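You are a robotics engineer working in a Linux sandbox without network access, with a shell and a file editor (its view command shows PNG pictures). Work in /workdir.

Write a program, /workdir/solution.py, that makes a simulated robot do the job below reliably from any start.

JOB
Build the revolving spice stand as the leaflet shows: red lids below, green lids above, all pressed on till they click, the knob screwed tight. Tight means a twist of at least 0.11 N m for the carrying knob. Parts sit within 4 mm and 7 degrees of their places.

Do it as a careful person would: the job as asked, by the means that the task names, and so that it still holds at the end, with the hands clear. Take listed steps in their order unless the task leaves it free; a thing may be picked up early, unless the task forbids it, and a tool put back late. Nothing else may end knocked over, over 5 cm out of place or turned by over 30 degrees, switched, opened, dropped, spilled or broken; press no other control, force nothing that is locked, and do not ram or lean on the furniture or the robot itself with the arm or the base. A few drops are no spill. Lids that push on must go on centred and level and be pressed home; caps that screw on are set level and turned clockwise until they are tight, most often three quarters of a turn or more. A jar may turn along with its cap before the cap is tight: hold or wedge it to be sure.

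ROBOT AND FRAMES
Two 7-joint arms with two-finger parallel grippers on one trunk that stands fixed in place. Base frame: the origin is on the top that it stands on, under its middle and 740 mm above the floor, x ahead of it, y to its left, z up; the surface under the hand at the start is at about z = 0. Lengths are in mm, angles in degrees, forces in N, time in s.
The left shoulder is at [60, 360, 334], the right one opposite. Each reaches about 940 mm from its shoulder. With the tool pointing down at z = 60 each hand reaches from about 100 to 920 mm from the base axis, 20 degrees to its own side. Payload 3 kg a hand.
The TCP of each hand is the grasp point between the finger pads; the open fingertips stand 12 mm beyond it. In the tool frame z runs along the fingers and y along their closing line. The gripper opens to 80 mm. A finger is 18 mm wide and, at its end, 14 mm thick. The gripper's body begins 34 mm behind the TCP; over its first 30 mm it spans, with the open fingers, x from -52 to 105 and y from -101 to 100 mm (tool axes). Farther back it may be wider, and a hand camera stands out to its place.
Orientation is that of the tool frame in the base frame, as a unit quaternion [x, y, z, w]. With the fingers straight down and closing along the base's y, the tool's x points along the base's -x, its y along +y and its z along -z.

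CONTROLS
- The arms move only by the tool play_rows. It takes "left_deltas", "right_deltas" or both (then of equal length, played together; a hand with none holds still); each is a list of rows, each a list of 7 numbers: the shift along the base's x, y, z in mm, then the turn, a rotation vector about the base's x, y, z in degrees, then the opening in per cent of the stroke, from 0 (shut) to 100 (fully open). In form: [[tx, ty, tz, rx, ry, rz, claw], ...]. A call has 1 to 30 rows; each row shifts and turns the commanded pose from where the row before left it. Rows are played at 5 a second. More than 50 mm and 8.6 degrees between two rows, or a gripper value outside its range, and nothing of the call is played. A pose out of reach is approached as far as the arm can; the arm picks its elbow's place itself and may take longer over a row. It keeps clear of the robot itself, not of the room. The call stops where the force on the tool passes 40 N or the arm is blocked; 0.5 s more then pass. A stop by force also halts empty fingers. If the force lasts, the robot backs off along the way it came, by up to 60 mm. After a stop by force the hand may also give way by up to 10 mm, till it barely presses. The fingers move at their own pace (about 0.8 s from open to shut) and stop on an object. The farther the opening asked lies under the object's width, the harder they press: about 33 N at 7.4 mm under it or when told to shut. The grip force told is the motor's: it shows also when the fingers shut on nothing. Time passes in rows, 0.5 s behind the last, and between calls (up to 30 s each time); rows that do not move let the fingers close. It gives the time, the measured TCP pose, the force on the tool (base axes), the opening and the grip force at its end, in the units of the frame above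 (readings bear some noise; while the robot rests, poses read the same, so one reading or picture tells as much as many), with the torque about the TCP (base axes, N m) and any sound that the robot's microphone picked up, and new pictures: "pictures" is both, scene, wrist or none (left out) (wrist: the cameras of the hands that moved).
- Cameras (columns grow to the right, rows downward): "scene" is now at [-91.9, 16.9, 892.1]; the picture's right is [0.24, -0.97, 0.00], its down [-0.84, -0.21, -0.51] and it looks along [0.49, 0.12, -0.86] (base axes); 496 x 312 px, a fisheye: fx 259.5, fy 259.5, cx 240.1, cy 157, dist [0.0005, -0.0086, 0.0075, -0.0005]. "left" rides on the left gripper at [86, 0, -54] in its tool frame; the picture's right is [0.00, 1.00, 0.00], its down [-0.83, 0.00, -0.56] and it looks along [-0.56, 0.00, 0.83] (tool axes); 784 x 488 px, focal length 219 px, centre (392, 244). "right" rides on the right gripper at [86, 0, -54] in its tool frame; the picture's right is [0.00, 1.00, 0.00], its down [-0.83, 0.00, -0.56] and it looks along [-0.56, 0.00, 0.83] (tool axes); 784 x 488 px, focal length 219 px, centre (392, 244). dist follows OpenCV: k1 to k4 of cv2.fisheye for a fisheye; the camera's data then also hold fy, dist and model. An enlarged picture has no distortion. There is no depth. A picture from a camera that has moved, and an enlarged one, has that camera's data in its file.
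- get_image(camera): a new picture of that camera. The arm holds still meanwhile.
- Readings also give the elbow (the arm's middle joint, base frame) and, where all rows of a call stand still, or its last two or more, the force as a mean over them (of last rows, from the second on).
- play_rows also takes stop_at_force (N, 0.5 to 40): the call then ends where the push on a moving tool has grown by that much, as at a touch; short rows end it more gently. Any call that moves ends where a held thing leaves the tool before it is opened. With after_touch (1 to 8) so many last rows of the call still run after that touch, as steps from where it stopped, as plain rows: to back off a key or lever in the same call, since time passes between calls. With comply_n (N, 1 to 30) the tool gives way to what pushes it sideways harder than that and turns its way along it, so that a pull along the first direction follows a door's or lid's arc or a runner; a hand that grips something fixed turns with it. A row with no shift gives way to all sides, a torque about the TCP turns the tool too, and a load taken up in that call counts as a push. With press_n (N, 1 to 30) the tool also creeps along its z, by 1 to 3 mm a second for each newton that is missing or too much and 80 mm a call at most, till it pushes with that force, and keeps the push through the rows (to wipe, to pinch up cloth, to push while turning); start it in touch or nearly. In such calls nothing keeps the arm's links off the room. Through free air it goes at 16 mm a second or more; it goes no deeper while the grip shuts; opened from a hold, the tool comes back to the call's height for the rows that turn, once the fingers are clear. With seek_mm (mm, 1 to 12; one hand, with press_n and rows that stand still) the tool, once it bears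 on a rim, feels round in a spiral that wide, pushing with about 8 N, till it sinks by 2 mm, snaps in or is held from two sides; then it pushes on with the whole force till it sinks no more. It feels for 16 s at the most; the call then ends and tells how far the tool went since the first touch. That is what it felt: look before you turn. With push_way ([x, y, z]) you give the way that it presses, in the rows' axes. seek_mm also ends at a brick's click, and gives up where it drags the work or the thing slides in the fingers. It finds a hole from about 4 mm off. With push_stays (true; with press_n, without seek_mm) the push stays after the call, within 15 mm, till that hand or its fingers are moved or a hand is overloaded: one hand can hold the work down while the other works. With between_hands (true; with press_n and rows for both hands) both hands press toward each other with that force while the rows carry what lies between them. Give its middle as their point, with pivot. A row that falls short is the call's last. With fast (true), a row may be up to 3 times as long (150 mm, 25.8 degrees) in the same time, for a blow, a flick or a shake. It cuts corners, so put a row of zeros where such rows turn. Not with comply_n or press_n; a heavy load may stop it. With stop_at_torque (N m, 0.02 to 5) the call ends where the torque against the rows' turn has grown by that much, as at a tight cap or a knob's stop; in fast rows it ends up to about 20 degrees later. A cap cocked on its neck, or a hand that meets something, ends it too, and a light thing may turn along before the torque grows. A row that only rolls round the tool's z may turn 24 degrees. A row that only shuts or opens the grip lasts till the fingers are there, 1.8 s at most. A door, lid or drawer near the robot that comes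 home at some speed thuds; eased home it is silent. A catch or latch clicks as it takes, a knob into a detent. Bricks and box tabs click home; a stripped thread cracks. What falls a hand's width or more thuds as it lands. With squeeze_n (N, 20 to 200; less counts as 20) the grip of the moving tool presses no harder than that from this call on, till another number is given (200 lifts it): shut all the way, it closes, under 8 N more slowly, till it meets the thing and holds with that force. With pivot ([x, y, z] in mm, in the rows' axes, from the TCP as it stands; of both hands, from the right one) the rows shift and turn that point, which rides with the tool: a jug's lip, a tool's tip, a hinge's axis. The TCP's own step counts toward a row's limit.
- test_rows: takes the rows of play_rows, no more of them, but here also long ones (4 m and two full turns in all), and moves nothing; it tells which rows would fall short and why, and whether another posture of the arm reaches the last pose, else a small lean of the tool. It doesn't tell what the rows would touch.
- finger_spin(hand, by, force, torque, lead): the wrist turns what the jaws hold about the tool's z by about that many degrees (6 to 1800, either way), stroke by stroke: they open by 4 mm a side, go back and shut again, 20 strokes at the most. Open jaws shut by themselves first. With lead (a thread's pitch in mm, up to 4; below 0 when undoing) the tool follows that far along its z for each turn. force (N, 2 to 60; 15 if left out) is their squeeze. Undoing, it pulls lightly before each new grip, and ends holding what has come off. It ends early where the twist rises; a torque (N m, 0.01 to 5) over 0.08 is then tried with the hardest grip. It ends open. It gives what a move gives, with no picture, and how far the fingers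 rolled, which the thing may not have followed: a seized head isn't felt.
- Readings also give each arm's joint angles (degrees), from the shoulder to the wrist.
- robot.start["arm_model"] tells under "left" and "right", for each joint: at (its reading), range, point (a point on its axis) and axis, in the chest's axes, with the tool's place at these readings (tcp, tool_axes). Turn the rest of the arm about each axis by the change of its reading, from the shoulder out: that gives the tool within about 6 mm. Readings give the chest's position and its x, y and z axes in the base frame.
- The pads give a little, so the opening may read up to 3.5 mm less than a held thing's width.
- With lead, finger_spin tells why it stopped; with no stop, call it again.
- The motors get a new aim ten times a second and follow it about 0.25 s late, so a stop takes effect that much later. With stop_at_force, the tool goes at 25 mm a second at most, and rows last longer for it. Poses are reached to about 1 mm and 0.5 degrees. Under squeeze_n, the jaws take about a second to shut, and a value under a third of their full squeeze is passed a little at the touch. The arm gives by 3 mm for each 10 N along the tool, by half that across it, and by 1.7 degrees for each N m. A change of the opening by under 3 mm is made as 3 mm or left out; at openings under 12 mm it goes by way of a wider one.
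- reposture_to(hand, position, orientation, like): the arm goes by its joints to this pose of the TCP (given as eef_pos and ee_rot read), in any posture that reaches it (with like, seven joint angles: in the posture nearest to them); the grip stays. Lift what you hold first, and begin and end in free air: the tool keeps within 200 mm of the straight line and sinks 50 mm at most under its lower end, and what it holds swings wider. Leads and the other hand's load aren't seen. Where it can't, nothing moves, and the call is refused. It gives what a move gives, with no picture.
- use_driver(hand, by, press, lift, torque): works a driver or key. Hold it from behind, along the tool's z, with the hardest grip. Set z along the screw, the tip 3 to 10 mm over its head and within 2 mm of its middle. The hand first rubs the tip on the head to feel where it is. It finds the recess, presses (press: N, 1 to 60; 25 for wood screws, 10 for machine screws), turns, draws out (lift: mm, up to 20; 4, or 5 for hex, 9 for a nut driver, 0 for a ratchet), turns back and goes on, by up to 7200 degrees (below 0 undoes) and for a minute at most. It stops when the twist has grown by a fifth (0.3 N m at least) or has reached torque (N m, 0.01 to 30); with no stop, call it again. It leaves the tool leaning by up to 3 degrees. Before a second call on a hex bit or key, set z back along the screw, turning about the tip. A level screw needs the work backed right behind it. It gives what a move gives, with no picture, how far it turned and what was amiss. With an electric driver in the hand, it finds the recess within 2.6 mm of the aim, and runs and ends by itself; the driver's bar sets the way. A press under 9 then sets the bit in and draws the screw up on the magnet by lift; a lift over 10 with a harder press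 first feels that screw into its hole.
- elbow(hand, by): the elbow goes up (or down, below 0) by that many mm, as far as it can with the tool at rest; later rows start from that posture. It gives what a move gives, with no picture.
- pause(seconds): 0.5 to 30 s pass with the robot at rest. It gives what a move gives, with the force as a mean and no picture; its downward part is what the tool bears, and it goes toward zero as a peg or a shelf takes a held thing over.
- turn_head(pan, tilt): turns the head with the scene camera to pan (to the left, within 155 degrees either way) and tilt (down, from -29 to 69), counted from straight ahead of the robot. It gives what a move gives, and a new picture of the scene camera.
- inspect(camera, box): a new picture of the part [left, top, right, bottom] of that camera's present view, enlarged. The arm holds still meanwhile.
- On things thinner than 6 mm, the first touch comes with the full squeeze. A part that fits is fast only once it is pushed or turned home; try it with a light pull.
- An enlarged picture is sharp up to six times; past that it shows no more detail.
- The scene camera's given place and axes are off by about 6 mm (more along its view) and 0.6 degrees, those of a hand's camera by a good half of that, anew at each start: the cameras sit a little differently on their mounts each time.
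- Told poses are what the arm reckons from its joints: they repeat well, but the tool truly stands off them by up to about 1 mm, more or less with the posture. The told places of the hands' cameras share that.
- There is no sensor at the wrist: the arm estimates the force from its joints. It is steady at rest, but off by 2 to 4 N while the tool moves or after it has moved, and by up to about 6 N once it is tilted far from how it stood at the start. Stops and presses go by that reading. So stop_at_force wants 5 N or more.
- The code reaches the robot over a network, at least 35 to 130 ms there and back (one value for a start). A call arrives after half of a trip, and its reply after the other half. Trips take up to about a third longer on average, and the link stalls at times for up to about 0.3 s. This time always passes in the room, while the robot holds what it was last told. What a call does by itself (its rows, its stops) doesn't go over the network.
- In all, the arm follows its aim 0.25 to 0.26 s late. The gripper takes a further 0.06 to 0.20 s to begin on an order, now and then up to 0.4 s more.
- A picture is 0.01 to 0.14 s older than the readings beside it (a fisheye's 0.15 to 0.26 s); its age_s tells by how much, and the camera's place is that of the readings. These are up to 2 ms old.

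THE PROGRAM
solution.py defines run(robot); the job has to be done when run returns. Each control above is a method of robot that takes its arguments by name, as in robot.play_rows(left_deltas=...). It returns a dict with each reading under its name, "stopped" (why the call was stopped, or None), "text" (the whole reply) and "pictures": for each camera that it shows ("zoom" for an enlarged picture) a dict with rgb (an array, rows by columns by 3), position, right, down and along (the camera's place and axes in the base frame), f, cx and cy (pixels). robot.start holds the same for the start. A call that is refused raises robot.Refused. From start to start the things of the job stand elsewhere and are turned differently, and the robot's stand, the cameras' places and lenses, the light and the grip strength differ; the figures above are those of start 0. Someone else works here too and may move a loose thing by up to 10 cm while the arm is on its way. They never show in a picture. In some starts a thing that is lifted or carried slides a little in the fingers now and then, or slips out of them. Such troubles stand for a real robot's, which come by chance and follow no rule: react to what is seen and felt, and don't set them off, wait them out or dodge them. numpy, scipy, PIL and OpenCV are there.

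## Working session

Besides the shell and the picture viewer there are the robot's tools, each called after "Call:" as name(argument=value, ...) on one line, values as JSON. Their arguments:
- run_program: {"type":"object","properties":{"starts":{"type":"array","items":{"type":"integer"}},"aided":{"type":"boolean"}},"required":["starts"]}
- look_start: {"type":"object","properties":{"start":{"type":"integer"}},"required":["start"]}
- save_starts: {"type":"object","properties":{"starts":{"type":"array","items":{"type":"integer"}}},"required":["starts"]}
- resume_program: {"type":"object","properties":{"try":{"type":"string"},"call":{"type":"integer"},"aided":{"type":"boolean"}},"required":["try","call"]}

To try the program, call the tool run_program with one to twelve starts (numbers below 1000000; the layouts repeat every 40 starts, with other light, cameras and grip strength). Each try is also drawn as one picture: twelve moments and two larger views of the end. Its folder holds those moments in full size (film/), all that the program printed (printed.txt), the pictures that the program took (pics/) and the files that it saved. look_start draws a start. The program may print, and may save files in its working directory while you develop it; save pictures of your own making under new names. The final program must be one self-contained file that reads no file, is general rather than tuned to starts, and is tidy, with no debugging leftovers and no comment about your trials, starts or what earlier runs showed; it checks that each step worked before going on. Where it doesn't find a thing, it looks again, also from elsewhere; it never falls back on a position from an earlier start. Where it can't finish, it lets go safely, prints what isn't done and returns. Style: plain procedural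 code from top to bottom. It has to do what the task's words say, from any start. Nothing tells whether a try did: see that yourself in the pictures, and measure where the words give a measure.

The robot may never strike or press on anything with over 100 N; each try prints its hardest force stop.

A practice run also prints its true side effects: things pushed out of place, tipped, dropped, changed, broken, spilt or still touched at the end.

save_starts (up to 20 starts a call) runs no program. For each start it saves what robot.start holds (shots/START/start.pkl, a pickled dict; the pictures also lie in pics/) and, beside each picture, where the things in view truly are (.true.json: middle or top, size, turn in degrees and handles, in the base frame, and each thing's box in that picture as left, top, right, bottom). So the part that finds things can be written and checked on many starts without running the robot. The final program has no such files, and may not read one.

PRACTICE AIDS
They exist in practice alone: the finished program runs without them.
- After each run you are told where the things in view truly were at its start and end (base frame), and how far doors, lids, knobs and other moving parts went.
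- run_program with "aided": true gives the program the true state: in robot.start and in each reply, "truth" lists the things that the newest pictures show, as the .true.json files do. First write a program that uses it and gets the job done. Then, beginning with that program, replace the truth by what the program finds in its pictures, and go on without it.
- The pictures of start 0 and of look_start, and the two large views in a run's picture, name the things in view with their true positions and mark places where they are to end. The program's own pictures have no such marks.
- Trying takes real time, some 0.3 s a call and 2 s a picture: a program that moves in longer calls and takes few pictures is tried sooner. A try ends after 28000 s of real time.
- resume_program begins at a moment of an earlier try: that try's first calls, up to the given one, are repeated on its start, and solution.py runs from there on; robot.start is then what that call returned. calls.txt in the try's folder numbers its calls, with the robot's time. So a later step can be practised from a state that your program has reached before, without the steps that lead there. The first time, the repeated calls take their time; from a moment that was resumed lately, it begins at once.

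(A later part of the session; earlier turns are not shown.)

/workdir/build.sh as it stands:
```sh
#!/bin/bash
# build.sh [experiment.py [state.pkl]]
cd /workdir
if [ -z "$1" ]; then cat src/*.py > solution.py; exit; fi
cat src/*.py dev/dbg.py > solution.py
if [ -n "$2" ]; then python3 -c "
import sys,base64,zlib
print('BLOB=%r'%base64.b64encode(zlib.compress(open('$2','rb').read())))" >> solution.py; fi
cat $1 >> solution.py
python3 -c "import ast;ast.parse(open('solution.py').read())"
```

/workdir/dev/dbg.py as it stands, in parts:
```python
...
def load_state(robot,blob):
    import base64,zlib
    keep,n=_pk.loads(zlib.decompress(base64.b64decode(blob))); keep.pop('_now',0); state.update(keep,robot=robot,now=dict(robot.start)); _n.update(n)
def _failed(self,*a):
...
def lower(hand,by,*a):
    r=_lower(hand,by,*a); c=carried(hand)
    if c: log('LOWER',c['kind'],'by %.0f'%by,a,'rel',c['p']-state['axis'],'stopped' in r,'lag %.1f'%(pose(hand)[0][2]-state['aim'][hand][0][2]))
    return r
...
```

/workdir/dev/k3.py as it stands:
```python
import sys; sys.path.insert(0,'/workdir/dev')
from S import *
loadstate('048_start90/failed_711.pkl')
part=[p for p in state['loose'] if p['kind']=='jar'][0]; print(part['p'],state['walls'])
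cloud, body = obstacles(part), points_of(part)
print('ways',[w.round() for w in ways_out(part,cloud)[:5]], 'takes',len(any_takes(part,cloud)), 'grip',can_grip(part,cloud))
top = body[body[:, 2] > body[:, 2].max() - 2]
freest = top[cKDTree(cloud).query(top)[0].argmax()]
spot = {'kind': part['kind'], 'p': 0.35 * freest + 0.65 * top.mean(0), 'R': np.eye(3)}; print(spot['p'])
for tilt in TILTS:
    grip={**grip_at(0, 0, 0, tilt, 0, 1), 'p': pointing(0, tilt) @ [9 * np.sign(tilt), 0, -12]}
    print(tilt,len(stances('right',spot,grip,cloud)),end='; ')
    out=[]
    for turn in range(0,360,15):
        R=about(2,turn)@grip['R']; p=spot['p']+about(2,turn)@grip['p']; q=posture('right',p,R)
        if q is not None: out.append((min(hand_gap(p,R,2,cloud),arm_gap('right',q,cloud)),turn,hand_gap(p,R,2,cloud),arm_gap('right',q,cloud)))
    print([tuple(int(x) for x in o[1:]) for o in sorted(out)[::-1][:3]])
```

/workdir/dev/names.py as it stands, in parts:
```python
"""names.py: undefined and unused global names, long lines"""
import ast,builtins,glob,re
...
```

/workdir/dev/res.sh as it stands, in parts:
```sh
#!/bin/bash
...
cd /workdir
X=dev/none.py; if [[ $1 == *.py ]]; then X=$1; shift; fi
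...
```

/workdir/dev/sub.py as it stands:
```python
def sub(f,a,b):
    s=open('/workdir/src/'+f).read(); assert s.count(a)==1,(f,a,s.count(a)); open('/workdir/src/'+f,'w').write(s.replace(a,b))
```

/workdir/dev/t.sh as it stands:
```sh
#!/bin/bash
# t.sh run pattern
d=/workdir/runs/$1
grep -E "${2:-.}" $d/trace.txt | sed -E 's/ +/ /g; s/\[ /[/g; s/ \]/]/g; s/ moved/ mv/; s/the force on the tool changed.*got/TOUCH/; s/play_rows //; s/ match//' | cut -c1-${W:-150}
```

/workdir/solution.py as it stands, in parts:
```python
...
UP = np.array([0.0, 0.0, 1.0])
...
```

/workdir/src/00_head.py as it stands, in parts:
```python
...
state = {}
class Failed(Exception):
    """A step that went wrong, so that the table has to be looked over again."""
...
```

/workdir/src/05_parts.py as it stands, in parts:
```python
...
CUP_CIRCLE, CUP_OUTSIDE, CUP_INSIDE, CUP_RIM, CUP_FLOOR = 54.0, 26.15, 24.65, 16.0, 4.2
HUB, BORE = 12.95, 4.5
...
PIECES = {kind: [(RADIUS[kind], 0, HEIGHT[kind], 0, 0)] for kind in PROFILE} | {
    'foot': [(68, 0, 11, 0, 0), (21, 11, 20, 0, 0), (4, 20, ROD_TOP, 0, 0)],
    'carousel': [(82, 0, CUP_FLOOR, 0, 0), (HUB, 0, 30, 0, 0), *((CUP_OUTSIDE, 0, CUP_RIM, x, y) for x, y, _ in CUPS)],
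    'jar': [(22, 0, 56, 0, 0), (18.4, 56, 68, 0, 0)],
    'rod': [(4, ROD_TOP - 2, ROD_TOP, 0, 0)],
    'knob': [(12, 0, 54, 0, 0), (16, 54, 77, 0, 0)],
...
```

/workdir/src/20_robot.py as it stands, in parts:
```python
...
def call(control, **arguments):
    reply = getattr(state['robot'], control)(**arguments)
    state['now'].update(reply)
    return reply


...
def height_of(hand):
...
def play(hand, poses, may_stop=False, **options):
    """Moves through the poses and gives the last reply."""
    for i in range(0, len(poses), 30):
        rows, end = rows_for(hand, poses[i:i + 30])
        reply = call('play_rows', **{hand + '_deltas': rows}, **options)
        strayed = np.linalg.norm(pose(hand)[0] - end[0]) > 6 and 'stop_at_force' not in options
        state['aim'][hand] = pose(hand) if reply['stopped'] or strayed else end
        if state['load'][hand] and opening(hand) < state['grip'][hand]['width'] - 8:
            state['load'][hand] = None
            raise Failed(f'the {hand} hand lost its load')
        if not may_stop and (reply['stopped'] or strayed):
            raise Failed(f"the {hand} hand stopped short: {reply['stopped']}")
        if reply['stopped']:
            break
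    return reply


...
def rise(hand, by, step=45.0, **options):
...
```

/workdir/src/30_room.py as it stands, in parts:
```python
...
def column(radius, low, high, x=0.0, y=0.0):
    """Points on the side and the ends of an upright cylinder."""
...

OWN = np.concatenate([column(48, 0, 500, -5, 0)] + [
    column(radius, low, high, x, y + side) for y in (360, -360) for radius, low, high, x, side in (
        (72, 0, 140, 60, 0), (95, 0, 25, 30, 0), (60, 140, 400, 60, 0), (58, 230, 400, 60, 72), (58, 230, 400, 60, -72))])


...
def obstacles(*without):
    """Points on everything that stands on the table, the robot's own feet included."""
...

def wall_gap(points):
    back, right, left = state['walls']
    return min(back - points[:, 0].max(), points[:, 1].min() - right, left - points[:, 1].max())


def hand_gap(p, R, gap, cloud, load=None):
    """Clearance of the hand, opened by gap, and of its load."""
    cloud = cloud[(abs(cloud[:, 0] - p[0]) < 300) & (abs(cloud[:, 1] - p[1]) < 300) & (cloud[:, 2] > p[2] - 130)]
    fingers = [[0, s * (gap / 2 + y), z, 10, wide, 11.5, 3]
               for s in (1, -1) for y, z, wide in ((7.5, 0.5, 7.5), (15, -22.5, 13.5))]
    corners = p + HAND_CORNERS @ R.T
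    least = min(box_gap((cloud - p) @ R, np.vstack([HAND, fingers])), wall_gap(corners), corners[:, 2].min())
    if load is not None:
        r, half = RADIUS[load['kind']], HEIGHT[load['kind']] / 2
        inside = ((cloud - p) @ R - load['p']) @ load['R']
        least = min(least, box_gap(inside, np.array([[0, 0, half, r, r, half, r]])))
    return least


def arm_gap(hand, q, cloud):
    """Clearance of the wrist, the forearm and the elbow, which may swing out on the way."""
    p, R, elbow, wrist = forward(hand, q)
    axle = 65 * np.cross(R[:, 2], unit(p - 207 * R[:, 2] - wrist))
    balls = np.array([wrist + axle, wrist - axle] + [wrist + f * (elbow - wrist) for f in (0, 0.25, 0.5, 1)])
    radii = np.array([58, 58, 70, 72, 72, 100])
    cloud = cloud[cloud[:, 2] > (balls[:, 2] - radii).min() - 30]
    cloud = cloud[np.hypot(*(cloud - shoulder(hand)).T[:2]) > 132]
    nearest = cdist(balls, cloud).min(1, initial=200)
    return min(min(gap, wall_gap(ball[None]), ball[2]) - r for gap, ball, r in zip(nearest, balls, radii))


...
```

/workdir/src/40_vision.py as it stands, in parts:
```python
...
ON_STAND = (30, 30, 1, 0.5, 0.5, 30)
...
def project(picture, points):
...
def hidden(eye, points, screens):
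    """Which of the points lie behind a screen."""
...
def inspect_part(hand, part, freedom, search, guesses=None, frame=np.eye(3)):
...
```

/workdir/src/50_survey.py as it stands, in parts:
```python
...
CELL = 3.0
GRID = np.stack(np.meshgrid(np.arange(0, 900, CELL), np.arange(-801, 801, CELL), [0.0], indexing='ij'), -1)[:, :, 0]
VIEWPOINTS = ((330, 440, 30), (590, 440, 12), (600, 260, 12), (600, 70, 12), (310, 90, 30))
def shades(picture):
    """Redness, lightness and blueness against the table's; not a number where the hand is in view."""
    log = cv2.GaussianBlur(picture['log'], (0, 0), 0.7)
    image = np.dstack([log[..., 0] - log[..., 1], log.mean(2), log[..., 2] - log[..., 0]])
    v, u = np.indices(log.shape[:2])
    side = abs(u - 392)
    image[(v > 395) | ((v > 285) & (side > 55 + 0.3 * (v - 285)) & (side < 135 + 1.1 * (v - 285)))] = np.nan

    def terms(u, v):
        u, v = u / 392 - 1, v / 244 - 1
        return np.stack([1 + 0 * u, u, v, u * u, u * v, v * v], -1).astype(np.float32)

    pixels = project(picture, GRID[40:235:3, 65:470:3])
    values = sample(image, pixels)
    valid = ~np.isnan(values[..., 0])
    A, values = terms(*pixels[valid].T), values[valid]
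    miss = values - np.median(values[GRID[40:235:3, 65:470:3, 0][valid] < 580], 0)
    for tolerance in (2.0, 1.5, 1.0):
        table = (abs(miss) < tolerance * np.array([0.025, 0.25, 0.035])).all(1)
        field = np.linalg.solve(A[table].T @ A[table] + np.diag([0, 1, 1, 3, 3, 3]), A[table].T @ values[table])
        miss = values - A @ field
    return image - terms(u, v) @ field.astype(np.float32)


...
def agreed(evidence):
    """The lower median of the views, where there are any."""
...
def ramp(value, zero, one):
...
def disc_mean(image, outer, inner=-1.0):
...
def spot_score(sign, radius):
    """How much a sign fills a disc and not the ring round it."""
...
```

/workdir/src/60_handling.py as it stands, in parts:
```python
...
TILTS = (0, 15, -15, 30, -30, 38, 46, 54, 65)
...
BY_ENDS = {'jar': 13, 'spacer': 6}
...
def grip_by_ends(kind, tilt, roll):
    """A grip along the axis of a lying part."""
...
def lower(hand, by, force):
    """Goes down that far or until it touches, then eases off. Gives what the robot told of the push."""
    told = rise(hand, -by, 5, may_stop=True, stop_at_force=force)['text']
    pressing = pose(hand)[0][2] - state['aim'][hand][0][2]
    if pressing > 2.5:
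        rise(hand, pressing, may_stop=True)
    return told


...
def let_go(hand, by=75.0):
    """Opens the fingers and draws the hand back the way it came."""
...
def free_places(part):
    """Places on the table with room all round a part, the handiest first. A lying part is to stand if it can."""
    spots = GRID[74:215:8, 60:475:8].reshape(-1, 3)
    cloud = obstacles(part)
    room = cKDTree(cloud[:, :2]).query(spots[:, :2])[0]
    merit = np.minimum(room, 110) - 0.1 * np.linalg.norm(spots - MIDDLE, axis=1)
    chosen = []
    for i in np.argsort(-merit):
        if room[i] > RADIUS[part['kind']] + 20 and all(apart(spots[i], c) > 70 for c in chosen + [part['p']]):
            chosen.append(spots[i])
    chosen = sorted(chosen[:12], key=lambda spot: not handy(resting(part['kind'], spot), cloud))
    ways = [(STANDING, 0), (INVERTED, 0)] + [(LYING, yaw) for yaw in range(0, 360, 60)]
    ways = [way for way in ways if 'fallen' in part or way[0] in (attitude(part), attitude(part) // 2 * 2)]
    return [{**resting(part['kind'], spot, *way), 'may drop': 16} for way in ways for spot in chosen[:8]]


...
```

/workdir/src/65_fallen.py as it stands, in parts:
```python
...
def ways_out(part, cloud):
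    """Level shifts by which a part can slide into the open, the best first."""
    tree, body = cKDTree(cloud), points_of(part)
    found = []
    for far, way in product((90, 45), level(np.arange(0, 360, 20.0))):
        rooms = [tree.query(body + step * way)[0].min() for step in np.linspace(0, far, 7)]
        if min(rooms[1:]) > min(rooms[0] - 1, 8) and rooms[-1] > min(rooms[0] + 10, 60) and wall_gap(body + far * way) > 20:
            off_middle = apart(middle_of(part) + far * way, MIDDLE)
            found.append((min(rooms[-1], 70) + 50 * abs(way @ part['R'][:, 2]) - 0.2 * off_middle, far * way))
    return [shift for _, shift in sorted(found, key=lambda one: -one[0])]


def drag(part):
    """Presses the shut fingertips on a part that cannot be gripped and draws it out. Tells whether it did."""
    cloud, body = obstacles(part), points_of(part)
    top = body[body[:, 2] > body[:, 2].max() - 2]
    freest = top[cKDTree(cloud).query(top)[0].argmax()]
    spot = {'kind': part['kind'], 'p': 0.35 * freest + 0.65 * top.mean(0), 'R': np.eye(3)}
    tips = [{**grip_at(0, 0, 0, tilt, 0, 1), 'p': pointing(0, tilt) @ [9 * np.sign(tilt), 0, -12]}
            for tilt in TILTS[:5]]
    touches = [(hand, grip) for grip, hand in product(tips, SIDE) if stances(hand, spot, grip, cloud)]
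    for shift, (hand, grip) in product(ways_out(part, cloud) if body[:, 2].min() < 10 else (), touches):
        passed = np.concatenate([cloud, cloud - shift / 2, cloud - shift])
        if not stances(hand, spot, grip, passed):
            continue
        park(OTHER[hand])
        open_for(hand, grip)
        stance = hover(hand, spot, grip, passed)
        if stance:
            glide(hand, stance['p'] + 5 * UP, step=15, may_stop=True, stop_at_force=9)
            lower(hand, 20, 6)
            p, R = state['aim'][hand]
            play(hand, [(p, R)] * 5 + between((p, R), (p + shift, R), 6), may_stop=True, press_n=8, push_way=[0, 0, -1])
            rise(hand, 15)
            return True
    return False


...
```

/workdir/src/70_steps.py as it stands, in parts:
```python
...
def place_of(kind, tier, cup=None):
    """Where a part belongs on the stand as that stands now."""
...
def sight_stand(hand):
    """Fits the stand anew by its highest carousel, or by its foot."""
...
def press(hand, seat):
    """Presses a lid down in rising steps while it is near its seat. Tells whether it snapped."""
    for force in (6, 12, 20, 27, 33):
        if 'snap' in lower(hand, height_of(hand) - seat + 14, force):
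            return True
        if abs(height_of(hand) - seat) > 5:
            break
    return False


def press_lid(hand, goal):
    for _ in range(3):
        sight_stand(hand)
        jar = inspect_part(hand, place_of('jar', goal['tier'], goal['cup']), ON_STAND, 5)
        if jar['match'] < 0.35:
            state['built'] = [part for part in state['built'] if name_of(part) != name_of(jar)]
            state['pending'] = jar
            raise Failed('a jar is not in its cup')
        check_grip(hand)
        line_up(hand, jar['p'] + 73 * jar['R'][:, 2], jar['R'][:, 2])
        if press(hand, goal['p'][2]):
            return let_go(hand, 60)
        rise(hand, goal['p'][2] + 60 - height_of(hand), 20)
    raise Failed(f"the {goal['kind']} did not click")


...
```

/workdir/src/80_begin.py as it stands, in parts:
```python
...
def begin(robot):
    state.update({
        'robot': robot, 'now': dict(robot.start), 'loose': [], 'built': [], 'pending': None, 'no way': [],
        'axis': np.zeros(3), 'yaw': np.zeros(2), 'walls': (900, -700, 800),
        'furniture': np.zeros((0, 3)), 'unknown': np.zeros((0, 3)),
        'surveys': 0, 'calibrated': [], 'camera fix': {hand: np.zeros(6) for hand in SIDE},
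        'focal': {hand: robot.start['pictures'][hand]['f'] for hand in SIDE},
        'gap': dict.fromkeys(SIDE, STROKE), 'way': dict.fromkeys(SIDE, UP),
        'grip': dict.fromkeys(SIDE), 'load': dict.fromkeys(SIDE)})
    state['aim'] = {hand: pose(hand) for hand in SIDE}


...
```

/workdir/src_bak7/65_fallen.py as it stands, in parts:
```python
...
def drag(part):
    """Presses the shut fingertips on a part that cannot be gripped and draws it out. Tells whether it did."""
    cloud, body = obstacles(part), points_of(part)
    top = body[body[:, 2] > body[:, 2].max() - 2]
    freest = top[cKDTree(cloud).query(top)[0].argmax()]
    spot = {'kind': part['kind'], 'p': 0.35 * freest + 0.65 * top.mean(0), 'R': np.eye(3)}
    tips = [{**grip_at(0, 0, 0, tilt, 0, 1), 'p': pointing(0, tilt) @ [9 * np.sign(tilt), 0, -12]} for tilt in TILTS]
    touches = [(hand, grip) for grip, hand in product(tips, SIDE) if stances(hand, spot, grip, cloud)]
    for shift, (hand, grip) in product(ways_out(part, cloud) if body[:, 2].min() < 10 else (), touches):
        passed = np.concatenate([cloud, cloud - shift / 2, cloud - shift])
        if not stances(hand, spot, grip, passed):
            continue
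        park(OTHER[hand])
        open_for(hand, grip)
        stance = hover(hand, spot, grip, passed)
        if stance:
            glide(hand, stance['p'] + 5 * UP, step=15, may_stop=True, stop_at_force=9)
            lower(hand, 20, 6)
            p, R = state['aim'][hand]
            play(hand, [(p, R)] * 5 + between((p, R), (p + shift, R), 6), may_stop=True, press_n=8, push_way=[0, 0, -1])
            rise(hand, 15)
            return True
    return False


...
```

```bash
cd /workdir/dev && python3 - <<'E'
from sub import sub
sub('30_room.py',"""def wall_gap(points):
    back, right, left = state['walls']
    return min(back - points[:, 0].max(), points[:, 1].min() - right, left - points[:, 1].max())
""","""def wall_gaps(points):
    back, right, left = state['walls']
    x, y = points[..., 0], points[..., 1]
    return np.minimum(back - x, np.minimum(y - right, left - y))
""")
sub('30_room.py',"wall_gap(corners), corners","wall_gaps(corners).min(), corners")
sub('30_room.py',"""    nearest = cdist(balls, cloud).min(1, initial=200)
    return min(min(gap, wall_gap(ball[None]), ball[2]) - r for gap, ball, r in zip(nearest, balls, radii))
""","""    return (np.min([cdist(balls, cloud).min(1, initial=200), wall_gaps(balls), balls[:, 2]], 0) - radii).min()
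""")
sub('65_fallen.py',"""        if min(rooms[1:]) > min(rooms[0] - 1, 8) and rooms[-1] > min(rooms[0] + 10, 60) and wall_gap(body + far * way) > 20:
""","""        opens_out = min(rooms[1:]) > min(rooms[0] - 1, 8) and rooms[-1] > min(rooms[0] + 10, 60)
        if opens_out and wall_gaps(body + far * way).min() > 20:
""")
sub('65_fallen.py',"""    freest = top[cKDTree(cloud).query(top)[0].argmax()]
""","""    freest = top[np.minimum(cKDTree(cloud).query(top)[0], wall_gaps(top)).argmax()]
""")
sub('65_fallen.py',"""            for tilt in TILTS[:5]]
""","""            for tilt in TILTS]
""")
sub('65_fallen.py',"for shift, (hand, grip) in product(ways_out(part, cloud) if body[:, 2].min() < 10 else (), touches):","for (hand, grip), shift in product(touches, ways_out(part, cloud)[:6] if body[:, 2].min() < 10 else ()):")
sub('60_handling.py',"""    spots = GRID[74:215:8, 60:475:8].reshape(-1, 3)
    cloud = obstacles(part)
    room = cKDTree(cloud[:, :2]).query(spots[:, :2])[0]
""","""    spots = GRID[74:215:8, 100:515:8].reshape(-1, 3)
    cloud = obstacles(part)
    room = np.minimum(cKDTree(cloud[:, :2]).query(spots[:, :2])[0], wall_gaps(spots) - 60)
""")
sub('50_survey.py',"np.arange(-801, 801, CELL)","np.arange(-921, 921, CELL)")
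sub('50_survey.py',"""    pixels = project(picture, GRID[40:235:3, 65:470:3])
""","""    cells = GRID[40:235:3, 105:510:3]
    pixels = project(picture, cells)
""")
sub('50_survey.py',"GRID[40:235:3, 65:470:3, 0][valid]","cells[valid, 0]")
# sounds
sub('20_robot.py',"""    state['now'].update(reply)
""","""    state['now'].update(reply)
    state['snaps'] += 'snap' in reply['text']
""")
sub('80_begin.py',"'surveys': 0, ","'surveys': 0, 'snaps': 0, ")
sub('60_handling.py',"""    \"\"\"Goes down that far or until it touches, then eases off. Gives what the robot told of the push.\"\"\"
    told = rise(hand, -by, 5, may_stop=True, stop_at_force=force)['text']
""","""    \"\"\"Goes down that far or until it touches, then eases off.\"\"\"
    rise(hand, -by, 5, may_stop=True, stop_at_force=force)
""")
sub('60_handling.py',"""        rise(hand, pressing, may_stop=True)
    return told
""","""        rise(hand, pressing, may_stop=True)
""")
sub('70_steps.py',"""    \"\"\"Presses a lid down in rising steps while it is near its seat. Tells whether it snapped.\"\"\"
    for force in (6, 12, 20, 27, 33):
        if 'snap' in lower(hand, height_of(hand) - seat + 14, force):
            return True
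        if abs(height_of(hand) - seat) > 5:
            break
    return False


def press_lid(hand, goal):
    for _ in range(3):
        sight_stand(hand)
        jar = inspect_part(hand, place_of('jar', goal['tier'], goal['cup']), ON_STAND, 5)
        if jar['match'] < 0.35:
""","""    \"\"\"Presses a lid down in rising steps, while it is near its seat, until it snaps.\"\"\"
    snaps = state['snaps']
    for force in (6, 12, 20, 27, 33):
        lower(hand, height_of(hand) - seat + 14, force)
        if state['snaps'] > snaps or abs(height_of(hand) - seat) > 5:
            return


def press_lid(hand, goal):
    snaps = state['snaps']
    for tried in range(3):
        sight_stand(hand)
        jar = inspect_part(hand, place_of('jar', goal['tier'], goal['cup']), ON_STAND, 5)
        came_along = tried and (jar['match'] < 0.35 or state['snaps'] > snaps)
        if came_along:
            lower(hand, 62, 6)
            return let_go(hand, 60)
        if jar['match'] < 0.35:
""")
sub('70_steps.py',"""        if press(hand, goal['p'][2]):
            return let_go(hand, 60)
""","""        press(hand, goal['p'][2])
        if state['snaps'] > snaps:
            return let_go(hand, 60)
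""")
E
sed -i "s/,'stopped' in r,'lag/,'lag/" dbg.py; sed -i "s/state.update(keep,robot=robot/state.update({'snaps':0,**keep},robot=robot/" dbg.py
sed -i 's/cKDTree(cloud).query(top)\[0\].argmax()/np.minimum(cKDTree(cloud).query(top)[0], wall_gaps(top)).argmax()/' k3.py; python3 k3.py | head -8; cd ..; grep -n "wall_gap(" src/*.py; grep -h -o -E "heard: [a-z ,;]+" runs/04[5-8]_*/trace.txt | sort | uniq -c; grep -h 'snap' runs/04[5-8]_*/trace.txt | grep -v 'stop_at_force' | cut -c1-160; W=200 dev/t.sh 048_start82 . | awk -F'[[ ]' '$2>=738 && $2<=747' | cut -c1-200
```

```text
[ 359.04 -795.65   23.05] (np.float64(819.0), np.float64(-801.0), np.float64(607.0))
ways [array([45., 78.,  0.]), array([16., 89.,  0.]), array([69., 58.,  0.]), array([23., 39.,  0.]), array([34., 29.,  0.])] takes 0 grip False
[ 379.83 -763.91   43.5 ]
0 0; [(270, -14, 8), (285, -17, 8), (255, -17, 8)]
15 0; [(45, -49, -17), (30, -60, -18), (120, -63, -5)]
-15 0; [(255, -10, -19), (270, -7, -21), (285, -10, -22)]
30 0; [(135, -37, 55), (45, -37, -5), (120, -40, 100)]
-30 1; [(270, 11, 100), (285, 7, 100), (300, -16, 100)]
      6 heard: snap
    158 heard: snap 
      2 heard: thud 
[758 t=964] play_rows left {} p [366.0, -174.7, 195.9] F [3.3, -2.1, 2.9] T [-0.06, -0.03, 0.05] open 44.2 | heard: snap
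[738 t=879] REFUSED reposture_to it found no way there; nothing mv
[739 t=879] fit 235 green lid 0.95 p [216.49 229.42 -0.29] mv [0.36 -0.41 -0.06] turn [0. -0. 0.08]
[741 t=880] fit 236 green lid 0.94 p [216.36 229.43 -0.32] mv [-0.13 0.01 -0.04] turn [0. -0. 0.02]
[742 t=882] right {'stop_at_force': 9} p [218.2, 227.2, 20.1] F [2.4, 0.4, 0.9] T [-0.22, 0.37, 0.03] open 62.9 | 
[743 t=882] fit 237 green lid 0.87 p [216.34 229.23 -0.39] mv [-0.14 -0.19 -0.11] turn [0. -0. 1.08]
[746 t=886] FAILED the right hand stopped short: None
[746 t=886] SAVED failed_746
```

```bash
cd /workdir/dev && python3 - <<'E'
from sub import sub
sub('20_robot.py',"""            raise Failed(f"the {hand} hand stopped short: {reply['stopped']}")
        if reply['stopped']:
            break
""","""            raise Failed(f"the {hand} hand stopped short: {reply['stopped'] or 'it strayed from its way'}")
        if reply['stopped']:
            break
""")
E
cd .. && dev/res.sh 048_start90/failed_711.pkl
```

```text
(no output)
```

Call:
resume_program(try="048_start90", call=711, aided=true)

```text
start 90: the program ran to its end; ended at 1463 s after 267 calls; force stops 0; side effects: none; picture: runs/049_start90/film.png
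truly, at the start (base frame, mm): spice stand foot middle [376.0, -143.0, 81.0], turned -169.0 degrees; jar carousel middle [411.0, 58.0, 15.0], turned -88.0 degrees; spice jar middle [285.0, 188.0, 34.0], turned -156.0 degrees; spice jar middle [337.0, 312.0, 34.0], turned 74.0 degrees; spice jar middle [549.0, 271.0, 34.0], turned -72.0 degrees; spice jar middle [359.0, 207.0, 34.0], turned -56.0 degrees; jar carousel middle [657.0, -234.0, 15.0], turned -6.0 degrees; spice jar middle [509.0, -488.0, 34.0], turned 151.0 degrees; spice jar middle [351.0, -476.0, 34.0], turned 38.0 degrees; spice jar middle [542.0, -395.0, 34.0], turned -106.0 degrees; spice jar middle [511.0, -591.0, 34.0], turned 180.0 degrees; spacer tube middle [188.0, -193.0, 35.0], turned 147.0 degrees; jar lid middle [213.0, 304.0, 9.0], turned 174.0 degrees; jar lid middle [275.0, -4.0, 9.0], turned -132.0 degrees; jar lid middle [157.0, -128.0, 9.0], turned -104.0 degrees; jar lid middle [354.0, -562.0, 9.0], turned 143.0 degrees
truly, at the end (base frame, mm): spice stand foot middle [375.0, -143.0, 81.0], turned -170.0 degrees; jar carousel middle [375.0, -143.0, 35.0], turned -100.0 degrees; spice jar middle [331.0, -174.0, 58.0], turned 76.0 degrees; spice jar middle [417.0, -112.0, 158.0], turned 34.0 degrees; spice jar middle [406.0, -186.0, 58.0], turned -127.0 degrees; spice jar middle [344.0, -99.0, 58.0], turned -52.0 degrees; jar carousel middle [374.0, -143.0, 135.0], turned -10.0 degrees; spice jar middle [343.0, -99.0, 158.0], turned -114.0 degrees; spice jar middle [329.0, -174.0, 158.0], turned 86.0 degrees; spice jar middle [419.0, -112.0, 58.0], turned -86.0 degrees; spice jar middle [404.0, -187.0, 158.0], turned -6.0 degrees; jar lid middle [344.0, -99.0, 91.0], turned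 -107.0 degrees; jar lid middle [404.0, -187.0, 191.0], turned 30.0 degrees; jar lid middle [343.0, -99.0, 191.0], turned 152.0 degrees; jar lid middle [329.0, -174.0, 191.0], turned -74.0 degrees; jar lid middle [417.0, -112.0, 191.0], turned -127.0 degrees
The stand is built and its knob is tight.
```

```bash
cd /workdir && cp -r src src_bak8 && python3 dev/sum.py '049_*' | cut -c1-160; W=120 dev/t.sh 049_start90 'PICK jar|RESCUE|press_n|survey' ; ./build.sh && python3 dev/names.py && awk 'length>120{print FILENAME":"FNR": "$0}' src/*.py
```

```text
== 049_start90 built 6
[775 t=982] survey 10 walls [822. -822. 607.] axis [377.07 -143.6] n 21 kno 366 -368L 0.67; jar 359 -796L 0.95
[775 t=982] PICK jar right [359.02 -796.01 22.99] tilt -45 cpu 8
[794 t=1015] PICK jar left [390. 51. 0.] tilt 0 cpu 9
undefined set()
unused set()
long 8 lines 1823
src/05_parts.py:41:     'jar': [(17.45, 68 * UP, 180, 4, 1), (15.9, 68 * UP, 180, 3, -1), (18.4, 58 * UP, 80, 3, -1), (21.9, 56 * UP, 80, 3, 1)],
src/05_parts.py:43:         (radius, cup + CUP_RIM * UP, 180, 6, sign) for cup in CUPS for radius, sign in ((CUP_OUTSIDE, 1), (CUP_INSIDE, -1))],
src/30_room.py:23:         (72, 0, 140, 60, 0), (95, 0, 25, 30, 0), (60, 140, 400, 60, 0), (58, 230, 400, 60, 72), (58, 230, 400, 60, -72))])
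src/40_vision.py:202:     match = (strength * (abs(miss - J @ move) < max(0.55 * reach, 0.8 / scale))).sum() / max(inside.sum(), 0.6 * len(miss))
src/40_vision.py:221:     outside = np.concatenate([column(*piece) for piece in PIECES[part['kind']] if piece[0] > 4 or part['kind'] == 'rod'])
src/50_survey.py:92:         'spacer': spot_score(agreed(ramp(views[3, ..., 1], 0.2, 0.7)), 11) * ramp(disc_mean(agreed(upright), 9), 0, 0.03),
src/60_handling.py:43:         return found + [grip_by_ends(kind, tilt, roll) for tilt in (0, 30, -30) for roll in (90, -90) if kind in BY_ENDS]
src/65_fallen.py:18:     """An image that is 1 where a kind's colour shows for no known reason, -1 where it does not, 0 where that is hidden."""
```

```bash
cd /workdir/dev && python3 - <<'E'
from sub import sub
sub('05_parts.py',"""    'jar': [(17.45, 68 * UP, 180, 4, 1), (15.9, 68 * UP, 180, 3, -1), (18.4, 58 * UP, 80, 3, -1), (21.9, 56 * UP, 80, 3, 1)],
    'carousel': [(BORE, 30 * UP, 180, 12, -1), (HUB, 30 * UP, 180, 6, 1)] + [
        (radius, cup + CUP_RIM * UP, 180, 6, sign) for cup in CUPS for radius, sign in ((CUP_OUTSIDE, 1), (CUP_INSIDE, -1))],
""","""    'jar': [(17.45, 68 * UP, 180, 4, 1), (15.9, 68 * UP, 180, 3, -1),
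            (18.4, 58 * UP, 80, 3, -1), (21.9, 56 * UP, 80, 3, 1)],
    'carousel': [(BORE, 30 * UP, 180, 12, -1), (HUB, 30 * UP, 180, 6, 1)] + [
        (radius, cup + CUP_RIM * UP, 180, 6, sign)
        for cup in CUPS for radius, sign in ((CUP_OUTSIDE, 1), (CUP_INSIDE, -1))],
""")
sub('30_room.py',"""OWN = np.concatenate([column(48, 0, 500, -5, 0)] + [
    column(radius, low, high, x, y + side) for y in (360, -360) for radius, low, high, x, side in (
        (72, 0, 140, 60, 0), (95, 0, 25, 30, 0), (60, 140, 400, 60, 0), (58, 230, 400, 60, 72), (58, 230, 400, 60, -72))])
""","""# Points on the robot's trunk and on the bases of its arms.
ARM_BASE = np.concatenate([column(72, 0, 140, 60), column(95, 0, 25, 30), column(60, 140, 400, 60),
                           column(58, 230, 400, 60, 72), column(58, 230, 400, 60, -72)])
OWN = np.concatenate([column(48, 0, 500, -5), ARM_BASE + [0, 360, 0], ARM_BASE - [0, 360, 0]])
""")
sub('40_vision.py',"""    match = (strength * (abs(miss - J @ move) < max(0.55 * reach, 0.8 / scale))).sum() / max(inside.sum(), 0.6 * len(miss))
    return {**part, 'p': p, 'R': R, 'match': match}
""","""    matched = strength * (abs(miss - J @ move) < max(0.55 * reach, 0.8 / scale))
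    return {**part, 'p': p, 'R': R, 'match': matched.sum() / max(inside.sum(), 0.6 * len(miss))}
""")
sub('40_vision.py',"""    outside = np.concatenate([column(*piece) for piece in PIECES[part['kind']] if piece[0] > 4 or part['kind'] == 'rod'])
""","""    pieces = [piece for piece in PIECES[part['kind']] if piece[0] > 4 or part['kind'] == 'rod']
    outside = np.concatenate([column(*piece) for piece in pieces])
""")
sub('50_survey.py',"""        'spacer': spot_score(agreed(ramp(views[3, ..., 1], 0.2, 0.7)), 11) * ramp(disc_mean(agreed(upright), 9), 0, 0.03),
""","""        'spacer': (spot_score(agreed(ramp(views[3, ..., 1], 0.2, 0.7)), 11)
                   * ramp(disc_mean(agreed(upright), 9), 0, 0.03)),
""")
sub('60_handling.py',"""        return found + [grip_by_ends(kind, tilt, roll) for tilt in (0, 30, -30) for roll in (90, -90) if kind in BY_ENDS]
""","""        return found + [grip_by_ends(kind, *way) for way in product((0, 30, -30), (90, -90)) if kind in BY_ENDS]
""")
sub('65_fallen.py',"""An image that is 1 where a kind's colour shows for no known reason, -1 where it does not, 0 where that is hidden.""","""An image: 1 where a kind's colour shows for no known reason, -1 where it does not, 0 where that is hidden.""")
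E
cd .. && ./build.sh && python3 dev/names.py && grep -n -B1 -A1 '^# ---' solution.py | grep -c . ; python3 - <<'E'
import re
s=open('/workdir/solution.py').read()
print([ (s[:m.start()].count('\n')+1) for m in re.finditer(r'\n{4,}',s)], [ (s[:m.start()].count('\n')+1) for m in re.finditer(r'[^\n]\n\n?# -----',s)])
E
./build.sh dev/none.py
```

```text
undefined set()
unused set()
long 0 lines 1828
43
[726] []
```

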